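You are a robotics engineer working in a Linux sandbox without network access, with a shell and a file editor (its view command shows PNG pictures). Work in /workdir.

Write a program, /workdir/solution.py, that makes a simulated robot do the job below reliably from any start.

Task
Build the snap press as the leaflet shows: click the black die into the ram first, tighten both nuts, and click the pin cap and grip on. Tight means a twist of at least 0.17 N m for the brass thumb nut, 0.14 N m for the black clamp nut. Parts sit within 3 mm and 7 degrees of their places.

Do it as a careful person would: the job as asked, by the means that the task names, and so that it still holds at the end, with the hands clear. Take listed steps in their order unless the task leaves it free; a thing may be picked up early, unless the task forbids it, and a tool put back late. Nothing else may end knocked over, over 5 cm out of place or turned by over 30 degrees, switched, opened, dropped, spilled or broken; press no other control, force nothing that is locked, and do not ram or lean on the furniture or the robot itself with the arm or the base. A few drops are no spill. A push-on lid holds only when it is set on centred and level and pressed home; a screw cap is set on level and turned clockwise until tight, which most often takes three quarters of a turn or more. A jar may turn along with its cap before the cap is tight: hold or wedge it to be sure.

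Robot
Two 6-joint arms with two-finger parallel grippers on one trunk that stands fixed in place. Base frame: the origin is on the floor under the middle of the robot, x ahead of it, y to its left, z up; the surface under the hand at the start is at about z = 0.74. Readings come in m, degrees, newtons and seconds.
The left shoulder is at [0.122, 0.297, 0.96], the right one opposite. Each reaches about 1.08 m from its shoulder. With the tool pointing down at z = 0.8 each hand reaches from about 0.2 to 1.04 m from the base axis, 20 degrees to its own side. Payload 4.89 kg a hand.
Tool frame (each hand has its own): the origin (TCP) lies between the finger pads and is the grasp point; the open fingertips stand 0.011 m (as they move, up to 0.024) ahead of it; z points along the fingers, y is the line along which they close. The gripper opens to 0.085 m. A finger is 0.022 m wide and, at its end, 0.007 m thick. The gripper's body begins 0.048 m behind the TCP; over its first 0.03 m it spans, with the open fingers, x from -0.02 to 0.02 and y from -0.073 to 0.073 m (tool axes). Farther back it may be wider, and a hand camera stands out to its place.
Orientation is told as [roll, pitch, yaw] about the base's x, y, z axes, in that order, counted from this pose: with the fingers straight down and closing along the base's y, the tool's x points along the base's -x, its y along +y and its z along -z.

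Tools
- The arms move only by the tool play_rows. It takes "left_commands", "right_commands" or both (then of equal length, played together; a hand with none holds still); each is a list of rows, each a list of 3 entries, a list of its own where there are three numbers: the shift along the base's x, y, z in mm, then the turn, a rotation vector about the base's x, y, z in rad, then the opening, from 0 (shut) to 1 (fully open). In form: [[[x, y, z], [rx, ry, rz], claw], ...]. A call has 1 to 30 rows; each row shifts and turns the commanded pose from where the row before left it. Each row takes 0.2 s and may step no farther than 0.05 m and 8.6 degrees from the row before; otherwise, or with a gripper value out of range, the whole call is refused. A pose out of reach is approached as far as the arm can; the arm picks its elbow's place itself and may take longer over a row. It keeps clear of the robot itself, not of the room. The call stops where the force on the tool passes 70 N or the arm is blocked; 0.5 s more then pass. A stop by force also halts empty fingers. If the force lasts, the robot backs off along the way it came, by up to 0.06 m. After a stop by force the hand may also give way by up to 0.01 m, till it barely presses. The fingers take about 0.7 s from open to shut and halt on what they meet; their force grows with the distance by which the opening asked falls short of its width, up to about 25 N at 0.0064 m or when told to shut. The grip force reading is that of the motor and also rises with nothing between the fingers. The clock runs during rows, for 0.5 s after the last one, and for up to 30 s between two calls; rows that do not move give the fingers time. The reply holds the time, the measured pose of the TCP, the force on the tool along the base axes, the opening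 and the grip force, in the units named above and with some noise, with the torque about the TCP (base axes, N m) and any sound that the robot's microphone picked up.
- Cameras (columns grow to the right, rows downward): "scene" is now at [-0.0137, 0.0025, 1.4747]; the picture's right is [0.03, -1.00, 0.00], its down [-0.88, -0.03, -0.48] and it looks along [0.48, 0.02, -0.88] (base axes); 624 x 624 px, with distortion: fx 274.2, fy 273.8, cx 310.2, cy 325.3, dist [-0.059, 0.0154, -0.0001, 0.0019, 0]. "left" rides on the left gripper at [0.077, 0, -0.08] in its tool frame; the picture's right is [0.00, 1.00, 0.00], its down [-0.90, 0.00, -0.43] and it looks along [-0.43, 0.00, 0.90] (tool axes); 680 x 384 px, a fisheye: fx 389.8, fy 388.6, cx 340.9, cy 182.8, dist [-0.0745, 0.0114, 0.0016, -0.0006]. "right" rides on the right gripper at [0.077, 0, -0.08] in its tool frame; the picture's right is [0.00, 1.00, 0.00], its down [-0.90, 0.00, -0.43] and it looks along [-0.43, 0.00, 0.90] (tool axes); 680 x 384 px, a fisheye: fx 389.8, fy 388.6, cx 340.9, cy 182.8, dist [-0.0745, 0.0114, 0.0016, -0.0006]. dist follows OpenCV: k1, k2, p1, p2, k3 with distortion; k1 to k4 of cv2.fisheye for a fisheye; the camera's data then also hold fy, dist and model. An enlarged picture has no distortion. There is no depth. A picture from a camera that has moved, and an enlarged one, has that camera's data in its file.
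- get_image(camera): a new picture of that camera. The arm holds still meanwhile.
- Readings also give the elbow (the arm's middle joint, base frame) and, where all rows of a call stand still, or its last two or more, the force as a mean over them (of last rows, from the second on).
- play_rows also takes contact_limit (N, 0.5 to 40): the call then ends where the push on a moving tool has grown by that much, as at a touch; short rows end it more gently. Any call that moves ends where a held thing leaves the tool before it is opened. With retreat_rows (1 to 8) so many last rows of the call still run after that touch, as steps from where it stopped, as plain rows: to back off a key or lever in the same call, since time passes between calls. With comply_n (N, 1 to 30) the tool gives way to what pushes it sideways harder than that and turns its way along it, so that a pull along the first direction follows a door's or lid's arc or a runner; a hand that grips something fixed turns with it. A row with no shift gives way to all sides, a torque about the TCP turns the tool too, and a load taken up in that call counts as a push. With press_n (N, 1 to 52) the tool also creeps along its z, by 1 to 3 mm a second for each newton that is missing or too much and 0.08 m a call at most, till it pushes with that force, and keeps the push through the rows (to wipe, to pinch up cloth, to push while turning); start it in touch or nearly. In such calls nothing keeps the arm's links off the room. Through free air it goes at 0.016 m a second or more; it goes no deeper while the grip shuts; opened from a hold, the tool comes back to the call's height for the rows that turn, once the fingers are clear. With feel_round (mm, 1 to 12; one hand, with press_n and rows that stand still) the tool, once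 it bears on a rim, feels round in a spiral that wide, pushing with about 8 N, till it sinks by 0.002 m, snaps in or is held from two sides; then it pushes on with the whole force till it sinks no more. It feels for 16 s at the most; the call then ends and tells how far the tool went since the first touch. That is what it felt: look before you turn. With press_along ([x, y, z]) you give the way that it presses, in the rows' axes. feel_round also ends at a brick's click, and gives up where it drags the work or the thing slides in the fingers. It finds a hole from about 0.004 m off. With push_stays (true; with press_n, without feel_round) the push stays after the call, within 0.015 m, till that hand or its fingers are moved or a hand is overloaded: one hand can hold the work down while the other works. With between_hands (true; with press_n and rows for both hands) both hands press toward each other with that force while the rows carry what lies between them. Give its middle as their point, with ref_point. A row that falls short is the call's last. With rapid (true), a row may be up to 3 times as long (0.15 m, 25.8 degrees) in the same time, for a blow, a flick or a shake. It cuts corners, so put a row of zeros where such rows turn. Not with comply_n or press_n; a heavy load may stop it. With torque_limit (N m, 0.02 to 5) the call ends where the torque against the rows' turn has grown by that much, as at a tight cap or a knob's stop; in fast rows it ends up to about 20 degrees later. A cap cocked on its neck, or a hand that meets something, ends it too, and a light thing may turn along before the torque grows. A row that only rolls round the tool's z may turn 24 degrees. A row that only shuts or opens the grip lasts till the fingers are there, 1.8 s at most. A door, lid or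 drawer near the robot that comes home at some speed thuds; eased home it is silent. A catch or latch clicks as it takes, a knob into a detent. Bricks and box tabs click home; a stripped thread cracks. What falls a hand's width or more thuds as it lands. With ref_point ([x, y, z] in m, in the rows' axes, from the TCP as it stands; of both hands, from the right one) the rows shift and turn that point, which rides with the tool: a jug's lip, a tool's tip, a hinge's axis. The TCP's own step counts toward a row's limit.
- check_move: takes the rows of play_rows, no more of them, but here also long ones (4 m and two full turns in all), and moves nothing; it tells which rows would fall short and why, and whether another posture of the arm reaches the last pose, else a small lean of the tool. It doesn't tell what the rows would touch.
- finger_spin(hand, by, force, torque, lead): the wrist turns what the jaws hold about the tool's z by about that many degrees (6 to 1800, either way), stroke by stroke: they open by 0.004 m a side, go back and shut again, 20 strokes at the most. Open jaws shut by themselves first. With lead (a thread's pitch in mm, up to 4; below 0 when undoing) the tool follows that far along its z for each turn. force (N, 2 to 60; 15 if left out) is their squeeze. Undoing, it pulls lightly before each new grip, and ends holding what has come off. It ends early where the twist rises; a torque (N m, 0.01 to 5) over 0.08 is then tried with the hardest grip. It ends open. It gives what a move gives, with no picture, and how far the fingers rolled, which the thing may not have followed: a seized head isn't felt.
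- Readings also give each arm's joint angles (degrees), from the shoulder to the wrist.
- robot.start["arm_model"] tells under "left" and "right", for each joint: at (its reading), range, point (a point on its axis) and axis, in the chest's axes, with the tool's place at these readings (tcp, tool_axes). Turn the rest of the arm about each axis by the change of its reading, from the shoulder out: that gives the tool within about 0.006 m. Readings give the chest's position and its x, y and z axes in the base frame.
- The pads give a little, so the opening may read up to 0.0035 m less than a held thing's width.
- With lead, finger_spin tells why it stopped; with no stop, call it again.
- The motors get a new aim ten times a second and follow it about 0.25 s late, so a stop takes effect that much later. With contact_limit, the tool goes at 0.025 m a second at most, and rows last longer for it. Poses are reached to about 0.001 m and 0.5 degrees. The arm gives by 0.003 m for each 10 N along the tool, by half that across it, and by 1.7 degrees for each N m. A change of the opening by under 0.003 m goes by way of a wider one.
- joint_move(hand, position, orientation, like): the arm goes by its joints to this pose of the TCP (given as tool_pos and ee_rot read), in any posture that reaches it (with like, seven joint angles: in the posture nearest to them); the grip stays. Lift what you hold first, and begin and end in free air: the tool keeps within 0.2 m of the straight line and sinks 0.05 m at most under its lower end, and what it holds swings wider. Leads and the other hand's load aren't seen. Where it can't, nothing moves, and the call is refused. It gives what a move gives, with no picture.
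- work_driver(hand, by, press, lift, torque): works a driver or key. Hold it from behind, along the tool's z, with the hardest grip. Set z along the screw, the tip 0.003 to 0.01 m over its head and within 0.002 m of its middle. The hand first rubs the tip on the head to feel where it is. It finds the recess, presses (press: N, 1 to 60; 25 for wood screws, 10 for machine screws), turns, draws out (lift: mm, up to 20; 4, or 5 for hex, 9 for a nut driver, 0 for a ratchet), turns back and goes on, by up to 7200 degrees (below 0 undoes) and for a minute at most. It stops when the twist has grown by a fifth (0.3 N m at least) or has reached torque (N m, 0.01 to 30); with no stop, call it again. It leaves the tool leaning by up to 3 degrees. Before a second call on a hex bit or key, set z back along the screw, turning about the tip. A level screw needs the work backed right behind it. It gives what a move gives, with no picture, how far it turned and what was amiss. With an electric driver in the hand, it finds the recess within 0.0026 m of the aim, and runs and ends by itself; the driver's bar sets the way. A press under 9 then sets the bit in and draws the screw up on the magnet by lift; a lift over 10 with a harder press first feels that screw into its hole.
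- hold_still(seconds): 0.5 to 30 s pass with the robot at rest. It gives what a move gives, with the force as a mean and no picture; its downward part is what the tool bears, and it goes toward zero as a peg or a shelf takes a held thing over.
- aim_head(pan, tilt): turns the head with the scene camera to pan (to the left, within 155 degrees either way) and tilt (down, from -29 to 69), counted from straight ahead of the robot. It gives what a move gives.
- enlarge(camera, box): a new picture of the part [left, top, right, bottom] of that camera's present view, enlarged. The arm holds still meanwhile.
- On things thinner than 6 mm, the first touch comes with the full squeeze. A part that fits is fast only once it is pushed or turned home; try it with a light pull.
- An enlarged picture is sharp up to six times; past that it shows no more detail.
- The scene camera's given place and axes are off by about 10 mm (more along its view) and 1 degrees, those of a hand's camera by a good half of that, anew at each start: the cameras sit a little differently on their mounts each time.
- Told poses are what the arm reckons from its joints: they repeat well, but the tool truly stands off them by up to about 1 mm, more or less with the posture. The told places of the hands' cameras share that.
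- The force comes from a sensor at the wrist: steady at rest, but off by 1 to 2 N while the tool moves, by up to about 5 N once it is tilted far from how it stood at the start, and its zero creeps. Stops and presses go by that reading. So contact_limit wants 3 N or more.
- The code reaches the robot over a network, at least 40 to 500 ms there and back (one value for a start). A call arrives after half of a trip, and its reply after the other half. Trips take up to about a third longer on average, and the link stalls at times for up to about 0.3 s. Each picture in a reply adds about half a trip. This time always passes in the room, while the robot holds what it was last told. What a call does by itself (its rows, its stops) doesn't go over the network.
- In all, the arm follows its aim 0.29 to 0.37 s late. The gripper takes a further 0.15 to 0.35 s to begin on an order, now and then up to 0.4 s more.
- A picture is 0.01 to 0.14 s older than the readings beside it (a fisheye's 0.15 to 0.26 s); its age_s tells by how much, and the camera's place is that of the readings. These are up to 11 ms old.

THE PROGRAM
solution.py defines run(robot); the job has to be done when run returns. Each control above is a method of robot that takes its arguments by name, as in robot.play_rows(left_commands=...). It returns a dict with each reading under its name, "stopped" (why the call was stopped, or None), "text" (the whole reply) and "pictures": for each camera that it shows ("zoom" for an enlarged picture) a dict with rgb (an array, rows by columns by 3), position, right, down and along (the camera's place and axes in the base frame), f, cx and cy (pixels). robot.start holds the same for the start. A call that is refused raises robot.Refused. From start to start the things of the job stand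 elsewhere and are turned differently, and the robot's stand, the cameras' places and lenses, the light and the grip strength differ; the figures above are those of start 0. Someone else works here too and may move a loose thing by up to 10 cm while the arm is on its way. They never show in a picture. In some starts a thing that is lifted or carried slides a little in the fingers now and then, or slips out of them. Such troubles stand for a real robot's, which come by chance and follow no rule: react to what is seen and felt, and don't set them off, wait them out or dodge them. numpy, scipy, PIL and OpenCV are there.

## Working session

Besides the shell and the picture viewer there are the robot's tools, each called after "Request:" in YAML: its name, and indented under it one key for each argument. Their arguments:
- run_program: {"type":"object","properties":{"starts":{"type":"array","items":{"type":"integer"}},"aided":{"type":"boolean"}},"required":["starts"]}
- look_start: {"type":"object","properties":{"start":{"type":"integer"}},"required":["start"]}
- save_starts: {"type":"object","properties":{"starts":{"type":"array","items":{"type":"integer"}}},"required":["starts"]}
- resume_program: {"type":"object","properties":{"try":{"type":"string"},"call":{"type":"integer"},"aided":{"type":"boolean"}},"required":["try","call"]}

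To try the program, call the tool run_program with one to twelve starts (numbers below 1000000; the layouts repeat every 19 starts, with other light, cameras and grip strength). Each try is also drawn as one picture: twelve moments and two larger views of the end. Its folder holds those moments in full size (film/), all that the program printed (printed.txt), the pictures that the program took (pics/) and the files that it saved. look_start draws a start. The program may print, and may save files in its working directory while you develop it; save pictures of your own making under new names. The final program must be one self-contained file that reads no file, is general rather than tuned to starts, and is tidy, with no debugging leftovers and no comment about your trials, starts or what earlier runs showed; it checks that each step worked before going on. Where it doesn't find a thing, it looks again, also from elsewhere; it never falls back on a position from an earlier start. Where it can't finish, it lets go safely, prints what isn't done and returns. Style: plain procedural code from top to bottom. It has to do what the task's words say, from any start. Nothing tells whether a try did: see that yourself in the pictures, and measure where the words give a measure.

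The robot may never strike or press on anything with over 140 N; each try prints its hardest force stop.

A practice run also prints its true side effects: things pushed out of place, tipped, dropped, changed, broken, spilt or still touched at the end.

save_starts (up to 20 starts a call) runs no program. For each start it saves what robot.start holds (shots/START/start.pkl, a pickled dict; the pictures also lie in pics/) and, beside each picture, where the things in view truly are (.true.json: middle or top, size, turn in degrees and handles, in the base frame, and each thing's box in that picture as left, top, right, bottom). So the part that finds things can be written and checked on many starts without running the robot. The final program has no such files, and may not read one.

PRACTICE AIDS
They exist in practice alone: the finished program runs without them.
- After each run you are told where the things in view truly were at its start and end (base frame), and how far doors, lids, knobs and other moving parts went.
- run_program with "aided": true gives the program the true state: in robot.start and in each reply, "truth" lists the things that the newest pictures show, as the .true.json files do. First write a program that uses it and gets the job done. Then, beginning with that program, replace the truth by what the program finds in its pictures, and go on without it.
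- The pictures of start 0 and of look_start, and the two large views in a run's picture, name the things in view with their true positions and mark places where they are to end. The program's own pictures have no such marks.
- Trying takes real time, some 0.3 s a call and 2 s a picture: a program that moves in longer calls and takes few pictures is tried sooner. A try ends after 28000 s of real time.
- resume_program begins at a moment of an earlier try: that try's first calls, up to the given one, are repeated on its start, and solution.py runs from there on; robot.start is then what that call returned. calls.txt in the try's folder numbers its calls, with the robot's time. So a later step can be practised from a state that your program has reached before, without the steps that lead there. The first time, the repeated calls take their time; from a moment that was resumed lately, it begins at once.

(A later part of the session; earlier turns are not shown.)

```bash
cd /workdir; cat src/60_plan* src/70_handle*
```

```text
# ---------------------------------------------------------------- choosing grasps

def grasps(name):
    """The ways to hold a part: tool poses in the part's axes, the part's widths there, and how poor each hold is."""
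    if name not in S["grasps"]:
        info, found = PARTS[name], []
        for (width, points, axes), lean in ((hold, lean) for hold in info["holds"] for lean in range(0, 360, 15)):
            R, reach, boxes = axes @ turn(Y, lean), tip(width), gripper(width + 2.4)
            spots, cloud, centre, options = points @ turn(Y, lean), info["cloud"] @ R, info["centre"] @ R, []
            low, high = spots.min(0), spots.max(0)
            step = max(3, (high[0] - low[0]) / 9)
            sideways = int(((high[0] - low[0]) / 2 + 7) / step)
            for x in (low[0] + high[0]) / 2 + step * np.arange(-sideways, sideways + 1):
                for z in np.arange(low[2] + 4, high[2] + 11, max(1.5, (high[2] - low[2]) / 12)) - reach:
                    on = spots[(abs(spots[:, 0] - x) < 10.5) & (abs(spots[:, 2] - z - reach + 18.5) < 17.5)]
                    if len(on) > 6:
                        mid = on.mean(0)
                        spread = np.sqrt(((on - mid) ** 2).sum(1).mean())
                        strain = info["grams"] * np.linalg.norm((centre - mid)[::2]) / (spread + 1) / 1000
                        depth = z + reach - mid[2]
                        options.append((0.6 * max(4.5 - spread, 0) + strain + ((mid[0] - x) / 9) ** 2 + 0.5 * max(5.5 - depth, 0) + 0.02 * depth, x, z))
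            for cost, x, z in options:
                local = cloud - [x, 0, z]
                local[:, 1] = abs(local[:, 1])
                if cost < 4 and box_gap(local, boxes[:2, 0], boxes[:2, 1]) > 0.8 and box_gap(local, boxes[2:, 0], boxes[2:, 1]) > 3:
                    found += [(pose(R @ [x, 0, z], R @ turn(Z, flip)), width, cost) for flip in ((0,) if info["spins"] else (0, 180))]
        S["grasps"][name] = [np.array(column) for column in zip(*found)]
    return S["grasps"][name]


def station(name, T, cloud, hands=HANDS, way=None, suits=None, extra=0.0):
    """What each hand and grasp costs with the part at T: lying loose, or in its place, which it enters along way (in mm).

    suits(tool poses, grasps) adds a cost of its own. The gaps to the cloud are looked into later, for the best ones only.
    """
    G, widths, _ = grasps(name)
    spins = np.array([T])
    if PARTS[name]["spins"]:
        T = T @ pose(axes=turn(Z, heading(T[2, :2]) * (abs(T[2, 2]) < 0.9999)))
        spins = np.array([T @ pose(axes=turn(Z, a)) for a in range(0, 360, 15)])
    down, askew = (np.einsum("sj,gj->gs", spins[:, 2, :3], G[:, :3, i]) for i in (2, 1))
    g, s = np.nonzero((down < -0.45) & (abs(askew) < 0.24) if way is None else (down < 0.1) & ((abs(askew) < 0.4) | (name == "lever")))
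    W = spins[s] @ G[g]
    base = (np.degrees(np.arccos(np.clip(-down[g, s], -1, 1))) / 42) ** 2 + 3 * abs(askew[g, s]) + extra
    for width in np.unique(widths):
        same = widths[g] == width
        room = np.minimum(headroom(W[same], width, 2), headroom(W[same], width + 16, None) - 2)
        base[same] += np.where(room < 1.2, np.inf, 0.3 * np.maximum(3 - room, 0))
    base = base + (suits(W, G[g]) if suits else 0)
    g, s, W, base = (a[np.isfinite(base)] for a in (g, s, W, base))
    cost = np.full((2, len(G), len(spins)), np.inf, np.float32)
    for hand in hands:
        spare, last, balls = posture(hand, W)
        spare = np.min([spare, posture(hand, W + pose(60 * Z) - np.eye(4))[0], (balls[..., 2].min(-1) - S["press"][2, 3] - 70) / 2], axis=0)
        over = np.maximum(-SIDE[hand] * W[:, 1, 3], -SIDE[hand] * balls[:, 1, 1])
        strained = np.maximum(25 - spare, 0) * 0.04 + np.maximum(10 - spare, 0) * 0.2 + (last / 150) ** 2 * 0.5 + np.maximum(over - 120, 0) / 70
        cost[HANDS.index(hand), g, s] = base + np.where((spare < 2) | (over > 380), np.inf, strained)
    aside = apply(inv(S["press"]), middle(name, T))[1]
    return dict(spins=spins, cost=cost, best=cost.min(2), cloud=cloud, way=way, sure={}, across=np.where([[aside < 85], [aside > -85]], np.inf, 0))


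def backed(W, by):
    return shifted(W, -by * W[:3, 2])


def look_into(name, place, h, g):
    """Adds the cost of tight gaps for a grasp's best turn at a station; True if that had been done already."""
    s = place["cost"][h, g].argmin()
    if (h, g, s) in place["sure"]:
        return True
    G, widths, _ = grasps(name)
    W, way = place["spins"][s] @ G[g], place["way"]
    if way is None:
        poses, opening, least = [W, backed(W, 14), backed(W, 35), backed(W, HOVER), shifted(W, 15 * Z), shifted(W, 45 * Z)], widths[g] + 14, 1.5
    else:
        poses, opening, least = [W, shifted(W, -way / 2), shifted(W, -way), backed(W, 14), backed(W, 35)], widths[g] + 8, 0.8
    gap = 99
    for T in poses:
        gap = min(gap, clearance(HANDS[h], T, opening, place["cloud"]))
        if gap < least or posture(HANDS[h], T)[0] < 1:
            gap = -np.inf
            break
    alike = lambda T: np.linalg.norm((T - W)[:3, 3]) < 130 and np.linalg.norm((T - W)[:3, :3]) < 0.7
    if gap > 0 and (clearance(HANDS[h], W, widths[g], place["cloud"]) < least or any(hand == HANDS[h] and alike(T) for hand, T in S["barred"])):
        gap = -np.inf
    place["sure"][h, g, s] = W
    place["cost"][h, g, s] += 0.15 * max(3 + 5 * (way is None) - gap, 0)
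    place["best"][h, g] = place["cost"][h, g].min()
    return False


def free_spots(name, cloud):
    """The roomiest places on the board, two on each side of the frame, not far from the middle of the robot."""
    local = apply(inv(S["press"]), cloud)
    tall = cKDTree(local[local[:, 2] > 2, :2])
    margin = min(PARTS[name]["size"], 45) + 14
    x, y = np.meshgrid(np.arange(-170 + margin, 111 - margin, 10), np.arange(-430 + margin, 431 - margin, 10))
    spots = np.c_[x.ravel(), y.ravel()]
    room = tall.query(spots)[0]
    world = apply(S["press"], np.c_[spots, 0 * room])
    worth = np.minimum(room, 100) - 0.1 * np.linalg.norm(world[:, :2] - [470, 0], axis=1)
    chosen = []
    for side in (1, -1, 1, -1):
        chosen.append(world[np.where(side * spots[:, 1] > 90, worth, -np.inf).argmax()])
        worth[np.linalg.norm(world - chosen[-1], axis=1) < 130] = -np.inf
    return chosen


def resting(name, spot, down, yaw):
    R = turn(Z, yaw) @ swing(down, -Z)
    T = pose(spot - R @ PARTS[name]["centre"], R)
    return shifted(T, (spot[2] - apply(T, PARTS[name]["skin"])[:, 2].min()) * Z)


def stopovers(name, cloud, hands, downs=None):
    """Stations at which the part can be set down on the board."""
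    info, places = PARTS[name], []
    tall = cKDTree(cloud[cloud[:, 2] > S["press"][2, 3] + 2, :2])
    for spot in free_spots(name, cloud):
        for down in downs or info["rests"]:
            upright = info["spins"] and abs(down[2]) > 0.99
            for yaw in [0] if upright else range(0, 360, 30):
                T = resting(name, spot, down, yaw)
                points = apply(T, info["skin"])
                foot = points[points[:, 2] < spot[2] + 0.7]
                tippy = (middle(name, T)[2] - spot[2]) / max(np.ptp(foot[:, :2], axis=0).max(), 1)
                if tippy < 3 and tall.query(points[:, :2])[0].min() > 14 and floor(points, -8).min() > spot[2] - 1:
                    places.append(station(name, T, cloud, hands, extra=0.3 * tippy + 0.3 * (info["spins"] and not upright)))
    return places


def plan(name, goals, hands, own_side=False):
    """The first leg of the best way to take a part to one of the goal stations, with up to two stopovers.

    With own_side, the last leg begins on its hand's side of the frame.
    Returns the hand, the grasp's number, the tool's poses at both ends and whether the leg ends at a goal.
    """
    cloud, poor = obstacles(name), grasps(name)[2]
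    start, stops = station(name, S["at"][name], cloud, hands), None
    leaving = lambda place, layers, k: place["best"] + poor + layers[k] + (place["across"] if own_side and k == 0 else 0)
    for _ in range(6000):
        arrivals = [np.array([goal["best"] for goal in goals])]
        layers = [arrivals[0].min(0)]
        for k in range(2 * bool(stops)):
            arrivals.append(np.array([stop["best"] + leaving(stop, layers, k).min() + 2.5 for stop in stops]))
            layers.append(arrivals[-1].min(0))
        total = np.array([leaving(start, layers, k) for k in range(len(layers))])
        depth, h, g = np.unravel_index(total.argmin(), total.shape)
        if stops is None and total.min() > 7:
            stops = stopovers(name, cloud, hands)
            continue
        if not np.isfinite(total.min()):
            break
        legs = [(start, h, g)]
        for k in range(depth, -1, -1):
            place = (stops if k else goals)[arrivals[k][:, h, g].argmin()]
            legs.append((place, h, g))
            if k:
                h, g = np.unravel_index(leaving(place, layers, k - 1).argmin(), place["best"].shape)
                legs.append((place, h, g))
        if all([look_into(name, *leg) for leg in legs]):
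            ends = [place["sure"][h, g, place["cost"][h, g].argmin()] for place, h, g in legs[:2]]
            S["last plan"] = round(total.min(), 1).item(), [(HANDS[h], round(angle(p["sure"][h, g, p["cost"][h, g].argmin()][:3, 2], -Z))) for p, h, g in legs]
            return HANDS[legs[0][1]], legs[0][2], ends[0], ends[1], depth == 0
    raise RuntimeError(f"no hand can take the {name} to its place")


# ---------------------------------------------------------------- picking up, carrying and setting down

def box_of(name, T, margin=0):
    return apply(T, corners(PARTS[name]["low"] - margin, PARTS[name]["high"] + margin))


def aligned(name, T, like):
    """The pose T of a round part, turned about its own axis so as to be nearest to the pose like."""
    if not PARTS[name]["spins"]:
        return T
    return pose(T[:3, 3], swing(like[:3, 2], T[:3, 2]) @ like[:3, :3])


def upending(name, T, like):
    """For a part that is the same either way up, the change that brings its pose T nearest to the pose like."""
    return EITHER_WAY_UP[name] if name in EITHER_WAY_UP and T[:3, 2] @ like[:3, 2] < 0 else np.eye(4)


def apart(name, T, U):
    """How far the points of a part are from each other, at most, between two of its poses."""
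    points = PARTS[name]["skin"]
    return np.linalg.norm(apply(aligned(name, T, U), points) - apply(U, points), axis=1).max()


def look_at_loose(hand, name):
    """Measures a loose part afresh with the hand's camera; if it is not near its last place, it is sought everywhere."""
    old = S["at"][name]
    view = close_view(hand, box_of(name, old, 22))
    screens, eye, best = screens_for(view, name), view["T"][:3, 3], (0, old)
    points = apply(old, PARTS[name]["skin"])
    if (points[:, 2] - floor(points, 3)).min() > 4:
        T = fit([view], name, old, [3, 3, 0.7, 0.5, 0.5, 0.5], (4, 3, 2, 1, 0.6, 0.4), screens)
        best = likeness(view, name, T, screens), T
    elif inside(view, project(view, middle(name, old))):
        best = identify(view, name, project(view, middle(name, old)), 8 + 0.15 * PARTS[name]["size"], screens, old)
        lean = 8 if may_lean(name, best[1]) else 0.2
        T = fit([view], name, best[1], [2, 2, 0.4 + 0.15 * lean, lean, lean, 3], (1, 0.7, 0.5, 0.4), screens)
        rest = nearest_rest(name, T)
        if np.linalg.norm(rotvec(rest)) < np.radians(3.5 if PARTS[name]["spins"] else 2):
            T = fit([view], name, grounded(name, turned(T, rest, middle(name, T)), eye), [2, 2, 0.4, 0.2, 0.2, 3], (0.7, 0.5, 0.4), screens)
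        best = likeness(view, name, T, screens, True), T
    T = best[1] @ upending(name, best[1], old)
    if best[0] > (0.6 if apart(name, T, old) < 4 else 0.8):
        S["at"][name] = aligned(name, T, old) if angle(T[:3, 2], old[:3, 2]) < 45 else T
    else:
        del S["at"][name]
        if take_stock(wide_view(hand), [name]):
            seek([name])
    return apart(name, S["at"][name], old)


def holding(hand):
    """Whether the fingers still stand apart by the width of what they took."""
    return -5 < opening_of(hand) - S["width"][hand] < 2.5


def look_in_hand(hand):
    """Measures how the part sits in the fingers; False, with the hand emptied, if it is no longer there."""
    name, H = S["held"][hand]
    if holding(hand):
        view = close_view(hand, box_of(name, tool(hand) @ H, 5))
        base, info, screens = view["tool"], PARTS[name], finger_mesh(hand, view["tool"])
        centre, best = pose(apply(H, info["centre"])), (0, None)
        for slid in (False, True):
            starts = [H]
            if slid:
                poses = [base @ turned(H, turn(Y, a), np.array([0, 0, tip(S["width"][hand]) - 7])) for a in range(-60, 61, 5)]
                ranked = scan(view, info["shape"], info["colour"], info["cloud"], poses, middle(name, base @ H), info["size"], 14)[:4]
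                down = inv(base)[:3, :3] @ view["T"][:3, 1]
                starts = [shifted(inv(base) @ T, down * slide[1] / pixels_per_mm(view, middle(name, T))) for _, T, slide in ranked]
            for start in starts:
                moved = lambda x: nudged(centre, x) @ inv(centre) @ start
                spread = [6, 0.5, 6, 0.01, 0.1, 0.01] if slid else [1.2, 0.5, 1, 0.01, 0.04, 0.01]
                x = adjust(lambda x: [(view, info["shape"], base @ moved(x), screens)], spread, (2.5, 2, 1.4, 1, 0.7, 0.5, 0.35, 0.25))
                best = max(best, (likeness(view, name, base @ moved(x), screens) - 0.03 * slid, moved(x)), key=lambda b: b[0])
            if best[0] > 0.85:
                break
        if best[0] > 0.5:
            S["held"][hand] = name, best[1]
        return True
    S["held"][hand], S["width"][hand] = None, 0
    return False


def grip(hand, width):
    """Shuts the fingers on something that wide; True if they met it."""
    S["width"][hand] = width
    set_claw(hand, width - 9)
    return holding(hand)


def ungrip(hand, by=8):
    """Opens the fingers by a little; what they held stays where it is."""
    if S["held"][hand]:
        name, H = S["held"][hand]
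        S["at"][name] = tool(hand) @ H
    set_claw(hand, S["width"][hand] + by)
    S["held"][hand], S["width"][hand] = None, 0


def seize(hand, name, g, W, spare=14):
    """Shuts the fingers on a part with grasp g, the tool about at W; False if it lies otherwise than thought, or is not met."""
    G, width = grasps(name)[0][g], grasps(name)[1][g]
    park(OTHER[hand])
    S["claw"][hand] = width + spare
    if not get_to(hand, backed(W, HOVER)) or look_at_loose(hand, name) > 4 + 0.04 * PARTS[name]["size"]:
        return False
    T = aligned(name, S["at"][name], W @ inv(G))
    W = shifted(T @ G, max(1.2 - headroom(T @ G, width, 2), 0) * Z)
    play(hand, [backed(W, 24)], stride=30)
    if play(hand, [W], stride=5, contact_limit=7)["stopped"] or not grip(hand, width):
        back_off(hand, name)
        return False
    del S["at"][name]
    H = inv(tool(hand)) @ T
    H = turned(H, swing(H[:3, :3] @ G[:3, 1], Y), np.zeros(3))
    S["held"][hand] = name, shifted(H, -apply(H, G[:3, 3])[1] * Y)
    return True


def back_off(hand, name):
    """Opens the fingers after a grasp that failed, and looks where the part is now."""
    set_claw(hand, max(S["claw"][hand], opening_of(hand) + 14))
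    S["width"][hand] = 0
    play(hand, [backed(S["aim"][hand], HOVER)], stride=25)
    look_at_loose(hand, name)


def take(hand, name, g, W):
    """Picks a loose part up; False if it did not come along."""
    if not seize(hand, name, g, W):
        return False
    W, T = S["aim"][hand], tool(hand) @ S["held"][hand][1]
    S["taken"][hand] = W
    play(hand, [shifted(W, h * Z) for h in (2, 5, 12, 45)], stride=15)
    if not look_in_hand(hand):
        S["at"][name] = T
        back_off(hand, name)
    return bool(S["held"][hand])


def carry(hand, W):
    """Takes the held part to the tool pose W and measures it there; False, with the part found again, if it fell."""
    name = S["held"][hand][0]
    try:
        go(hand, W)
    except RuntimeError:
        if holding(hand):
            raise
    if look_in_hand(hand):
        return True
    seek([name])
    return False


def set_down(hand, W):
    """Lowers the held part on to the board with the tool about at W, lets go and backs away."""
    name, H = S["held"][hand]
    T = W @ H
    if carry(hand, shifted(W, 30 * Z)):
        H = S["held"][hand][1]
        T = turned(W @ H, nearest_rest(name, W @ H), middle(name, T))
        if name == "ram with die":
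            T = turned(T, swing(T[:3, 2], T[:3, 2] + 0.03 * Z), middle(name, T))  # A push from the side would unlatch the die.
        T = shifted(T, (S["press"][2, 3] + 2.5 - apply(T, PARTS[name]["skin"])[:, 2].min()) * Z)
        if not play(hand, [shifted(T @ inv(H), 3 * Z), T @ inv(H)], stride=5, twist=4, rest=3, contact_limit=7)["stopped"]:
            idle = force_on(hand)
            for _ in range(10):
                shift_by(hand, -0.55 * Z, rest=2)
                if (force_on(hand) - idle)[2] > 1.4:
                    break
        ungrip(hand, 12)
        play(hand, [backed(S["aim"][hand], 12), backed(S["aim"][hand], HOVER)], stride=15)
        look_at_loose(hand, name)


def lay_aside(hand):
    """Sets the held part down on a free spot, turned as it was when it was taken."""
    name, H = S["held"][hand]
    cloud, W = obstacles(), S["taken"][hand]
    for spot in sorted(free_spots(name, cloud), key=lambda spot: -SIDE[hand] * (spot - S["press"][:3, 3])[1]):
        there = shifted(W, (spot - middle(name, W @ H)) * [1, 1, 0])
        if posture(hand, there)[0] > 1 and clearance(hand, there, S["width"][hand] + 12, cloud) > 2:
            return set_down(hand, there)
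    set_down(hand, W)


def bring(name, goals, pick=True):
    """Gets the part into a hand so that it can go to one of goals(); returns the hand and the tool's pose at that goal.

    Without pick, the part is only laid where a hand can take it up in that way while the other one is busy at the frame.
    """
    latched = S["clicked"]
    for _ in range(10):
        locate([name])
        hand, g, W, then, last = plan(name, goals(), [hand for hand in HANDS if hand != S["busy"]], bool(S["busy"]) or not pick)
        if last and not pick:
            return hand, then
        if take(hand, name, g, W):
            if last:
                return hand, then
            set_down(hand, then)
            if latched and not S["clicked"]:
                raise RuntimeError(f"a latch came undone as the {name} was set down")
    raise RuntimeError(f"the {name} cannot be picked up")
```

```bash
cd /workdir; cat src/80_build* src/90_run*
```

```text
# ---------------------------------------------------------------- putting parts in place

def pose_of(name):
    return S["press"] if name == "frame" else S["at"][name]


def seat_of(name, base=None):
    """A part's pose in its place, the way in, and how many mm before its seat it enters."""
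    on, offset, way, depth, _ = SEATS[name]
    base = pose_of(on) if base is None else base
    return base @ offset, base[:3, :3] @ way, depth


def tool_for(hand, seat):
    """The tool's pose with the held part in the seat."""
    name, H = S["held"][hand]
    return aligned(name, seat, S["aim"][hand] @ H) @ inv(H)


def region(name):
    """Which of the edge points of what the part sits on lie near its seat."""
    centre, half = SEATS[name][4]
    return (np.abs(PARTS[SEATS[name][0]]["shape"]["point"] - centre) < half).all(1)


def vantage(hand, name, hover):
    """The tool pose near hover from which the hand's camera sees most of the part's seat."""
    on, cloud, load = SEATS[name][0], obstacles(hand=OTHER[hand]), S["held"][hand]
    shape = {key: value if key == "tri" else value[region(name)] for key, value in PARTS[on]["shape"].items()}
    side = unit(np.cross(Z, hover[:3, 1]))
    best = -np.inf, hover
    for by in [a * side + b * hover[:3, 1] + c * Z for a in (0, 35, -35, 70, -70) for b in (0, 45, -45) for c in (0, 35)]:
        T = shifted(hover, by)
        if not by.any() or (posture(hand, T)[0] > 2 and clearance(hand, T, S["width"][hand], cloud, load) > 8):
            view = dict(lens_at(hand, T), tool=T)
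            seen = len(outline(shape, pose_of(on), view, screens_for(view, on), 400))
            best = max(best, (np.log(seen + 3) - np.linalg.norm(by) / 110 - 0.3 * by.any(), T), key=lambda b: b[0])
    return best[1]


def sight(hand, name):
    """The pose of what the part sits on, as the hand's camera sees it near the seat."""
    on = SEATS[name][0]
    view = close_view(hand, apply(pose_of(on), PARTS[on]["shape"]["point"][region(name)]), 14)
    spread = dict(frame=[1, 1, 0.3, 0.1, 0.1, 0.15], head=[1, 1, 0.3, 0.3, 0.3, 1], lever=[1, 1, 1, 0.3, 2, 2])[on]
    return fit([view], on, pose_of(on), spread, (3, 2.5, 2, 1.4, 1, 0.7, 0.5, 0.4), screens_for(view, on))


def press_on(hand, way, force, seconds, **options):
    return play(hand, [S["aim"][hand]], rest=int(5 * seconds), press_n=force, press_along=way.round(4).tolist(), **options)


def relax(hand, idle):
    """Backs off till the tool hardly presses on anything; idle is the force that it reads in free air."""
    for _ in range(3):
        load, z = force_on(hand) - idle, tool(hand)[:3, 2]
        if np.linalg.norm(load) < 2.5:
            break
        shift_by(hand, 0.15 * load + 0.2 * (load @ z) * z, 4, rest=2)
    S["aim"][hand] = tool(hand)


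def slide_in(hand, seat, way, depth, push=10, slack=1.8, feel=True):
    """Slides the held part along way into its seat, where it meets a stop; True if it got to within slack mm of it."""
    short = lambda: (seat - tool(hand) @ S["held"][hand][1])[:3, 3] @ way
    settle(hand, shifted(tool_for(hand, seat), -(depth + 3) * way), way)
    S["idle"][hand] = force_on(hand)
    for limit in (push, 1.4 * push):
        if short() > slack:
            shift_by(hand, (short() + 0.4 * push) * way, 1.5, rest=0, contact_limit=limit)
    if short() > slack and feel:
        press_on(hand, way, push, 1 + short() / 12, feel_round=3)
    arrived = short() < slack
    relax(hand, S["idle"][hand])
    return arrived


def click_in(hand, seat, way, depth):
    """Pushes the held part into its seat, harder by steps, while a busy other hand pushes back; True if it was heard to click."""
    S["clicked"] = False
    if slide_in(hand, seat, way, depth, 10, 3, False):
        for _ in range(12):
            if S["clicked"] or (S["idle"][hand] - force_on(hand)) @ way > 18:
                break
            shift_by(hand, 0.8 * way)
            if S["busy"]:
                shift_by(S["busy"], -0.8 * way)
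        for pushing in filter(None, [hand, S["busy"]]):
            relax(pushing, S["idle"][pushing])
    return S["clicked"]


def probe_in(hand, seat, way, depth):
    """Slides the lever between the cheeks, a little above the ram, and tries farther to either side where it meets one of them."""
    for aside in (0, 0.6, -0.6, 1.2, -1.2, 0.3, -0.3, 1.8, -1.8, 2.4, -2.4):
        W = shifted(tool_for(hand, seat), aside * np.cross(Z, way))
        settle(hand, shifted(W, -(depth + 3) * way), way)
        if not shift_by(hand, 9 * way, 1.2, rest=0, contact_limit=4)["stopped"]:
            if not shift_by(hand, (depth - 6) * way, 2, contact_limit=8)["stopped"]:
                return True
        shift_by(hand, -((tool(hand) - W)[:3, 3] @ way + depth + 3) * way, 4)
    return False


def seat_stations(name, hands=HANDS, suits=None, beside=()):
    """The part's seat as a goal for the planner; beside are points to be kept clear as well."""
    seat, way, depth = seat_of(name)
    seats = [seat, seat @ EITHER_WAY_UP[name]] if name in EITHER_WAY_UP else [seat]
    return [station(name, T, np.vstack([obstacles(name), *beside]), hands, (depth + 15) * way, suits) for T in seats]


def install(name, enter=slide_in, goals=None, start=None):
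    """Takes a part to its seat and gets it in with enter; returns the hand, which still holds it.

    start(hand, seat) may choose the tool's pose at the seat once the part is in the hand.
    """
    hand, on = None, SEATS[name][0]
    for _ in range(6):
        if not (hand and S["held"][hand]):
            hand, W = bring(name, goals or (lambda: seat_stations(name)))
        seat, way, depth = seat_of(name)
        H = S["held"][hand][1] @ upending(name, W @ S["held"][hand][1], seat)
        S["held"][hand] = name, H
        W = start(hand, seat) if start else aligned(name, seat, W @ H) @ inv(H)
        hover = shifted(W, -(depth + 15) * way)
        look = vantage(hand, name, hover)
        if not carry(hand, look):
            continue
        if on == "ram" and look_at_loose(hand, on) > 5:
            if not ram_stands(on):
                raise RuntimeError("the ram no longer stands ready for the die")
            continue
        base = pose_of(on) if on == "ram" else sight(hand, name)
        if on != "frame":
            S["at"][on] = base
        seat, way, depth = seat_of(name, base)
        W = tool_for(hand, seat)
        if not np.allclose(look, hover):
            go(hand, shifted(W, -(depth + 15) * way))
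        if enter(hand, seat, way, depth) and holding(hand):
            return hand
        shift_by(hand, -((tool(hand) - W)[:3, 3] @ way + depth + 15) * way, 4)
    raise RuntimeError(f"the {name} does not go into its place")


def withdraw(hand):
    S["busy"] = None if S["busy"] == hand else S["busy"]
    ungrip(hand)
    play(hand, [backed(S["aim"][hand], 12), backed(S["aim"][hand], 45)], stride=15)


def confirm(hand, name):
    """Looks at a part that was let go of, and fails unless it sits in its place."""
    view = close_view(hand, box_of(name, S["at"][name], 10))
    screens, seat = screens_for(view, name), seat_of(name)[0]
    T = fit([view], name, S["at"][name], [1, 1, 1, 1.2, 1.2, 1.2], (3, 2, 1.4, 1, 0.7, 0.5), screens)
    if support(view, PARTS[name]["shape"], T, screens, 0.5).mean() < 0.35:
        seek([name])
    else:
        S["at"][name] = T
    if np.linalg.norm(middle(name, S["at"][name]) - middle(name, seat)) > 3 or angle(S["at"][name][:3, 2], seat[:3, 2]) > 6:
        raise RuntimeError(f"the {name} does not sit in its place")


# ---------------------------------------------------------------- nuts

def axial(W, G):
    """Only grasps from above the top of a round part, along its axis, will do."""
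    return np.where((G[:, 2, 2] < -0.999) & (np.hypot(G[:, 0, 3], G[:, 1, 3]) < 1), 0, np.inf)


def free_sweep(hand, W, width):
    """The tool's pose at the start of the longest clockwise stroke that it has room for at W, and that stroke in degrees."""
    cloud = obstacles("thumb nut", "clamp nut")
    poses = [turned(W, turn(Z, heading(S["press"][:3, 0]) - heading(W[:3, 1]) - a), W[:3, 3]) for a in range(0, 360, 3)]
    free = [spare > 4 and min(clearance(hand, shifted(T, h * Z), width + 6, cloud) for h in (0, 8)) > 1.2
            for T, spare in zip(poses, posture(hand, np.array(poses))[0])]
    runs = np.array([(free * 2 + [False]).index(False, i) - i for i in range(len(free))])
    best = np.argmax(runs + 3 * np.array([T[:3, 0] @ W[:3, 0] for T in poses]))
    return poses[best], 3 * (min(runs[best], 61) - 1)


def run_down(hand, sweep, step):
    """Turns the nut by as many strokes as one call holds; returns their number, or 0 if the twist rose."""
    z, wide = S["aim"][hand][:3, 2], S["width"][hand] + 6
    rolls = lambda by, most, claw: [[[0, 0, 0], (z * np.radians(by) / (abs(by) // most + 1)).tolist(), claw / 85]] * int(abs(by) // most + 1)
    stroke = rolls(0, 1, 0) + rolls(sweep, step, 0) + rolls(0, 1, 0) + rolls(0, 1, wide) + rolls(-sweep, 22, wide)
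    count, S["claw"][hand] = max(30 // len(stroke), 1), wide
    if order("play_rows", **{hand + "_commands": stroke * count}, torque_limit=0.09)["stopped"]:
        S["aim"][hand] = tool(hand)
        set_claw(hand, wide)
        return 0
    return count


def on_stud(name):
    T, (seat, _, depth) = S["at"].get(name), seat_of(name)
    return T is not None and apart(name, T, seat) < depth + 3 and np.linalg.norm((T - seat)[:2, 3]) < 3.5 and angle(T[:3, 2], Z) < 8


def screw_on(name, pitch):
    """Sets a nut on its stud, or takes hold of it there, and turns it down till the twist rises."""
    seat, (G, widths, poor) = seat_of(name)[0], grasps(name)
    if on_stud(name):
        hand, g = "right", np.argmin(poor + axial(None, G))
        if not seize(hand, name, g, free_sweep(hand, pose(S["at"][name][:3, 3]) @ G[g], widths[g])[0], 6):
            raise RuntimeError(f"the {name} cannot be gripped on its stud")
    else:
        hand = install(name, lambda *place: slide_in(*place, 5, place[3] - 2, False), lambda: seat_stations(name, suits=axial),
                       lambda hand, seat: free_sweep(hand, tool_for(hand, seat), S["width"][hand])[0])
    top, sweep = tool(hand), min(free_sweep(hand, tool_for(hand, seat), S["width"][hand])[1], 108)
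    length, turns, rises = (top @ S["held"][hand][1] - seat)[2, 3], 0, 0
    while rises < 2 and turns < length / pitch + 4:
        strokes = run_down(hand, sweep, 22 if (turns + 1.3) * pitch < length and not rises else 7)
        turns, rises = turns + max(strokes, 0.3) * sweep / 360, 0 if strokes else rises + 1
        play(hand, [shifted(top, -min(turns * pitch, length) * Z)], rest=0)
    withdraw(hand)
    confirm(hand, name)


def pinch_round(name, aim):
    """Turns a nut by one stroke between the shut fingertips of both hands, till the twist reaches aim; returns the twist.

    Two arms bear on the rim far harder than one pair of jaws, which slips on smooth metal before the nut is tight.
    """
    radius, centre = PARTS[name]["holds"][0][0] / 2, np.r_[S["at"][name][:2, 3], seat_of(name)[0][2, 3] + 11.5]
    ways, start = {hand: SIDE[hand] * S["press"][:3, :2] for hand in HANDS}, {}
    for hand in sorted(HANDS, key=lambda hand: np.linalg.norm(tool(hand)[:3, 3] - centre)):
        R, S["claw"][hand] = S["press"][:3, :3] @ turn(X, -42 * SIDE[hand]) @ DOWN, 0
        start[hand] = pose(centre + ways[hand] @ [-1, radius + 4] - R @ [0, -7 * SIDE[hand], tip(0)], R)
        go(hand, shifted(start[hand], 40 * Z))
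    for hand in HANDS:
        if play(hand, [shifted(start[hand], 12 * Z), start[hand]], stride=7, rest=3, contact_limit=7)["stopped"]:
            raise RuntimeError(f"the {hand} hand does not get down beside the {name}")
        S["idle"][hand] = force_on(hand)
        shift_by(hand, ways[hand] @ [0, -8], 1, contact_limit=4)
    twist, load = 0, dict.fromkeys(HANDS, (0, 0))
    for step in range(21):
        move_both({hand: ways[hand] @ [0.75 * (step > 3), np.clip(0.17 * (load[hand][1] - 30), -2, 1)] for hand in HANDS})
        load = {hand: (force_on(hand) - S["idle"][hand]) @ ways[hand] for hand in HANDS}
        twist = max(twist, -(load["left"][0] + load["right"][0]) * radius / 1000)
        if twist > aim or (step > 2 and min(load["left"][1], load["right"][1]) < 10):
            break
    move_both({hand: ways[hand] @ [-1.5, 9] for hand in HANDS})
    move_both(dict.fromkeys(HANDS, 40 * Z))
    return twist


def tighten(name, tight):
    """Turns a nut that is down till it takes a good two times the twist that counts as tight."""
    for _ in range(4):
        twist = pinch_round(name, 2.1 * tight)
        if twist > 1.7 * tight:
            print(f"The {name} takes a twist of {twist:.2f} N m.")
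            return
    raise RuntimeError(f"the {name} takes a twist of only {twist:.2f} N m")


# ---------------------------------------------------------------- the steps of the leaflet

def leaning(towards, degrees):
    """A cost for tool poses that do not point about so many degrees off the vertical, towards a direction in the press's axes."""
    aim = S["press"][:3, :3] @ (np.sin(np.radians(degrees)) * towards - np.cos(np.radians(degrees)) * Z)
    return lambda W, G: (angle(W[:, :3, 2], aim) / 20) ** 2


def ram_stands(name):
    """Whether the ram stands firmly on its flange, where a hand can get at its top."""
    T, (seat, way, depth) = S["at"][name], seat_of("black die", S["at"][name])
    return angle(T[:3, 2], Z) < 2.5 and np.ptp(floor(apply(T, ring(4, 0)), 0)) < 1 \
        and np.isfinite(station("black die", seat, obstacles(name, "black die"), HANDS, (depth + 15) * way, axial)["best"]).any()


def click_die():
    """Stands the ram on its flange and clicks the die into it; a die that has come unlatched is taken out and put in anew."""
    name = "ram with die" if "ram with die" in S["at"] else "ram"
    for _ in range(3):
        if not S["clicked"]:
            locate([name] if name != "ram" else [name, "black die"])
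            if not ram_stands(name):
                set_down(*bring(name, lambda: stopovers(name, obstacles(name), HANDS, [-Z])))
    if not S["clicked"]:
        if name != "ram":
            S["at"]["ram"] = S["at"].pop(name)
            S["at"]["black die"] = seat_of("black die")[0]
        hand = install("black die", click_in)
        withdraw(hand)
        confirm(hand, "black die")
    if "ram" in S["at"]:
        S["at"].pop("black die", None)
        S["at"]["ram with die"] = S["at"].pop("ram")


def put_on(name, push=10, slack=1.8, feel=True):
    hand = install(name, lambda *place: slide_in(*place, push, slack, feel))
    withdraw(hand)
    confirm(hand, name)


def put_ram_in():
    click_die()
    hand = install("ram with die", lambda *place: slide_in(*place, 8, 4))
    if not S["clicked"]:
        shift_by(hand, 100 * Z, 6)
        raise RuntimeError("the black die came unlatched on its way in")
    withdraw(hand)
    confirm(hand, "ram with die")


def line_up_eye():
    """Brings the hole in the lever, which the left hand holds, in line with those in the cheeks, as the right hand's camera sees them."""
    if not take_viewpoint("right", apply(S["at"]["head"], [-10, 0, 78]), 260, (80, 100, 60, 120), (55, 42, 68)):
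        raise RuntimeError("the right hand finds no place from which to see the lever")
    for _ in range(4):
        lever = tool("left") @ S["held"]["left"][1]
        view = close_view("right", np.vstack([box_of("lever", lever, 5), apply(S["at"]["head"], corners([-17, -17, 20], [60, 17, 95]))]))
        reaches = 3, 2, 1.4, 1, 0.7, 0.5, 0.4
        S["at"]["head"] = head = fit([view], "head", S["at"]["head"], [1, 0.7, 1, 0.2, 0.5, 0.3], reaches, screens_for(view, "head"))
        lever = shifted(lever, -apply(inv(head), lever[:3, 3])[1] * head[:3, 1])
        lever = fit([view], "lever", lever, [1.5, 0.2, 1.5, 0.2, 1.5, 0.2], reaches, screens_for(view, "lever"))
        S["held"]["left"] = "lever", inv(tool("left")) @ lever
        seat, across_it = shifted(seat_of("lever")[0], -3.6 * Z), head[:3, 1]
        miss, pitch = (seat - lever)[:3, 3], rotvec(seat[:3, :3] @ lever[:3, :3].T) @ across_it
        miss -= (miss @ across_it) * across_it
        if np.linalg.norm(miss) < 0.7:
            return
        goal = turned(S["aim"]["left"], turn(across_it, np.degrees(pitch)), lever[:3, 3])
        play("left", [goal, shifted(goal, miss)], stride=1, twist=1, rest=2)
    if np.linalg.norm(miss) > 1.5:
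        raise RuntimeError("the lever's hole does not come in line with the cheeks")


def hinge_lever():
    """The left hand holds the lever while the right one pushes the pin through; then the right one backs the pin for the cap."""
    pin_goals = lambda: seat_stations("pin", ["right"], leaning(Y, 40))
    W = bring("pin", pin_goals, pick=False)[1]
    room = [arm_cloud("right", shifted(W, -back * S["press"][:3, 1]), 45) for back in (0, 50)]
    bring("cap", lambda: seat_stations("cap", ["left"], leaning(-Y, 40), room[:1]), pick=False)
    S["busy"] = install("lever", probe_in, lambda: seat_stations("lever", ["left"], leaning(X, 20), room))
    line_up_eye()
    install("pin", lambda *place: slide_in(*place, 7), pin_goals)
    withdraw("left")
    S["at"]["lever"], S["busy"] = S["at"]["head"] @ HINGED, "right"


def click_cap():
    install("cap", click_in, lambda: seat_stations("cap", ["left"], leaning(-Y, 40)))
    for hand in HANDS:
        withdraw(hand)
    confirm("left", "cap")
    confirm("right", "pin")


def click_grip():
    hand = install("grip", click_in)
    withdraw(hand)
    confirm(hand, "grip")


# ---------------------------------------------------------------- the job

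def free_hands():
    """Lets go of a part that is in its place, lays any other aside, and parks both hands."""
    for hand in HANDS:
        if S["held"][hand] and not holding(hand):
            S["held"][hand], S["width"][hand] = None, 0
        if S["held"][hand]:
            name, H = S["held"][hand]
            if SEATS.get(name, [None])[0] in (*S["at"], "frame") and apart(name, tool(hand) @ H, seat_of(name)[0]) < SEATS[name][3] + 3:
                withdraw(hand)
            else:
                lay_aside(hand)
    S["busy"] = None
    for hand in HANDS:
        park(hand)


STEPS = [
    ("find the kit", survey),
    ("click the black die into the ram", click_die),
    ("put the brass die in the anvil", lambda: put_on("brass die")),
    ("lay the edge guide over the studs", lambda: put_on("edge guide")),
    ("screw the thumb nut on", lambda: screw_on("thumb nut", 1.0)),
    ("tighten the thumb nut", lambda: tighten("thumb nut", 0.17)),
    ("put the head on the column", lambda: put_on("head")),
    ("screw the clamp nut on", lambda: screw_on("clamp nut", 1.25)),
    ("tighten the clamp nut", lambda: tighten("clamp nut", 0.14)),
    ("stand the spring on the head", lambda: put_on("spring", push=4, feel=False)),
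    ("put the ram through the spring", put_ram_in),
    ("pin the lever to the head", hinge_lever),
    ("click the cap on the pin", click_cap),
    ("click the grip on the lever", click_grip),
]


def attempt(action):
    """Runs the action; False, with the trouble printed, if it could not be finished."""
    try:
        action()
        return True
    except (RuntimeError, S["robot"].Refused) as trouble:
        print(f"Trouble: {trouble}.")
        return False


def perform(step):
    """Does a step, and starts it afresh if it goes wrong; True once it has worked."""
    S["barred"] = []
    for _ in range(3):
        if attempt(step):
            return True
        attempt(free_hands)
    return False


def run(robot):
    begin(robot)
    for done, (_, step) in enumerate(STEPS):
        if not perform(step):
            print("Not done: " + "; ".join(words for words, _ in STEPS[done:]) + ".")
            return
    attempt(free_hands)
    print("The snap press is built.")
```

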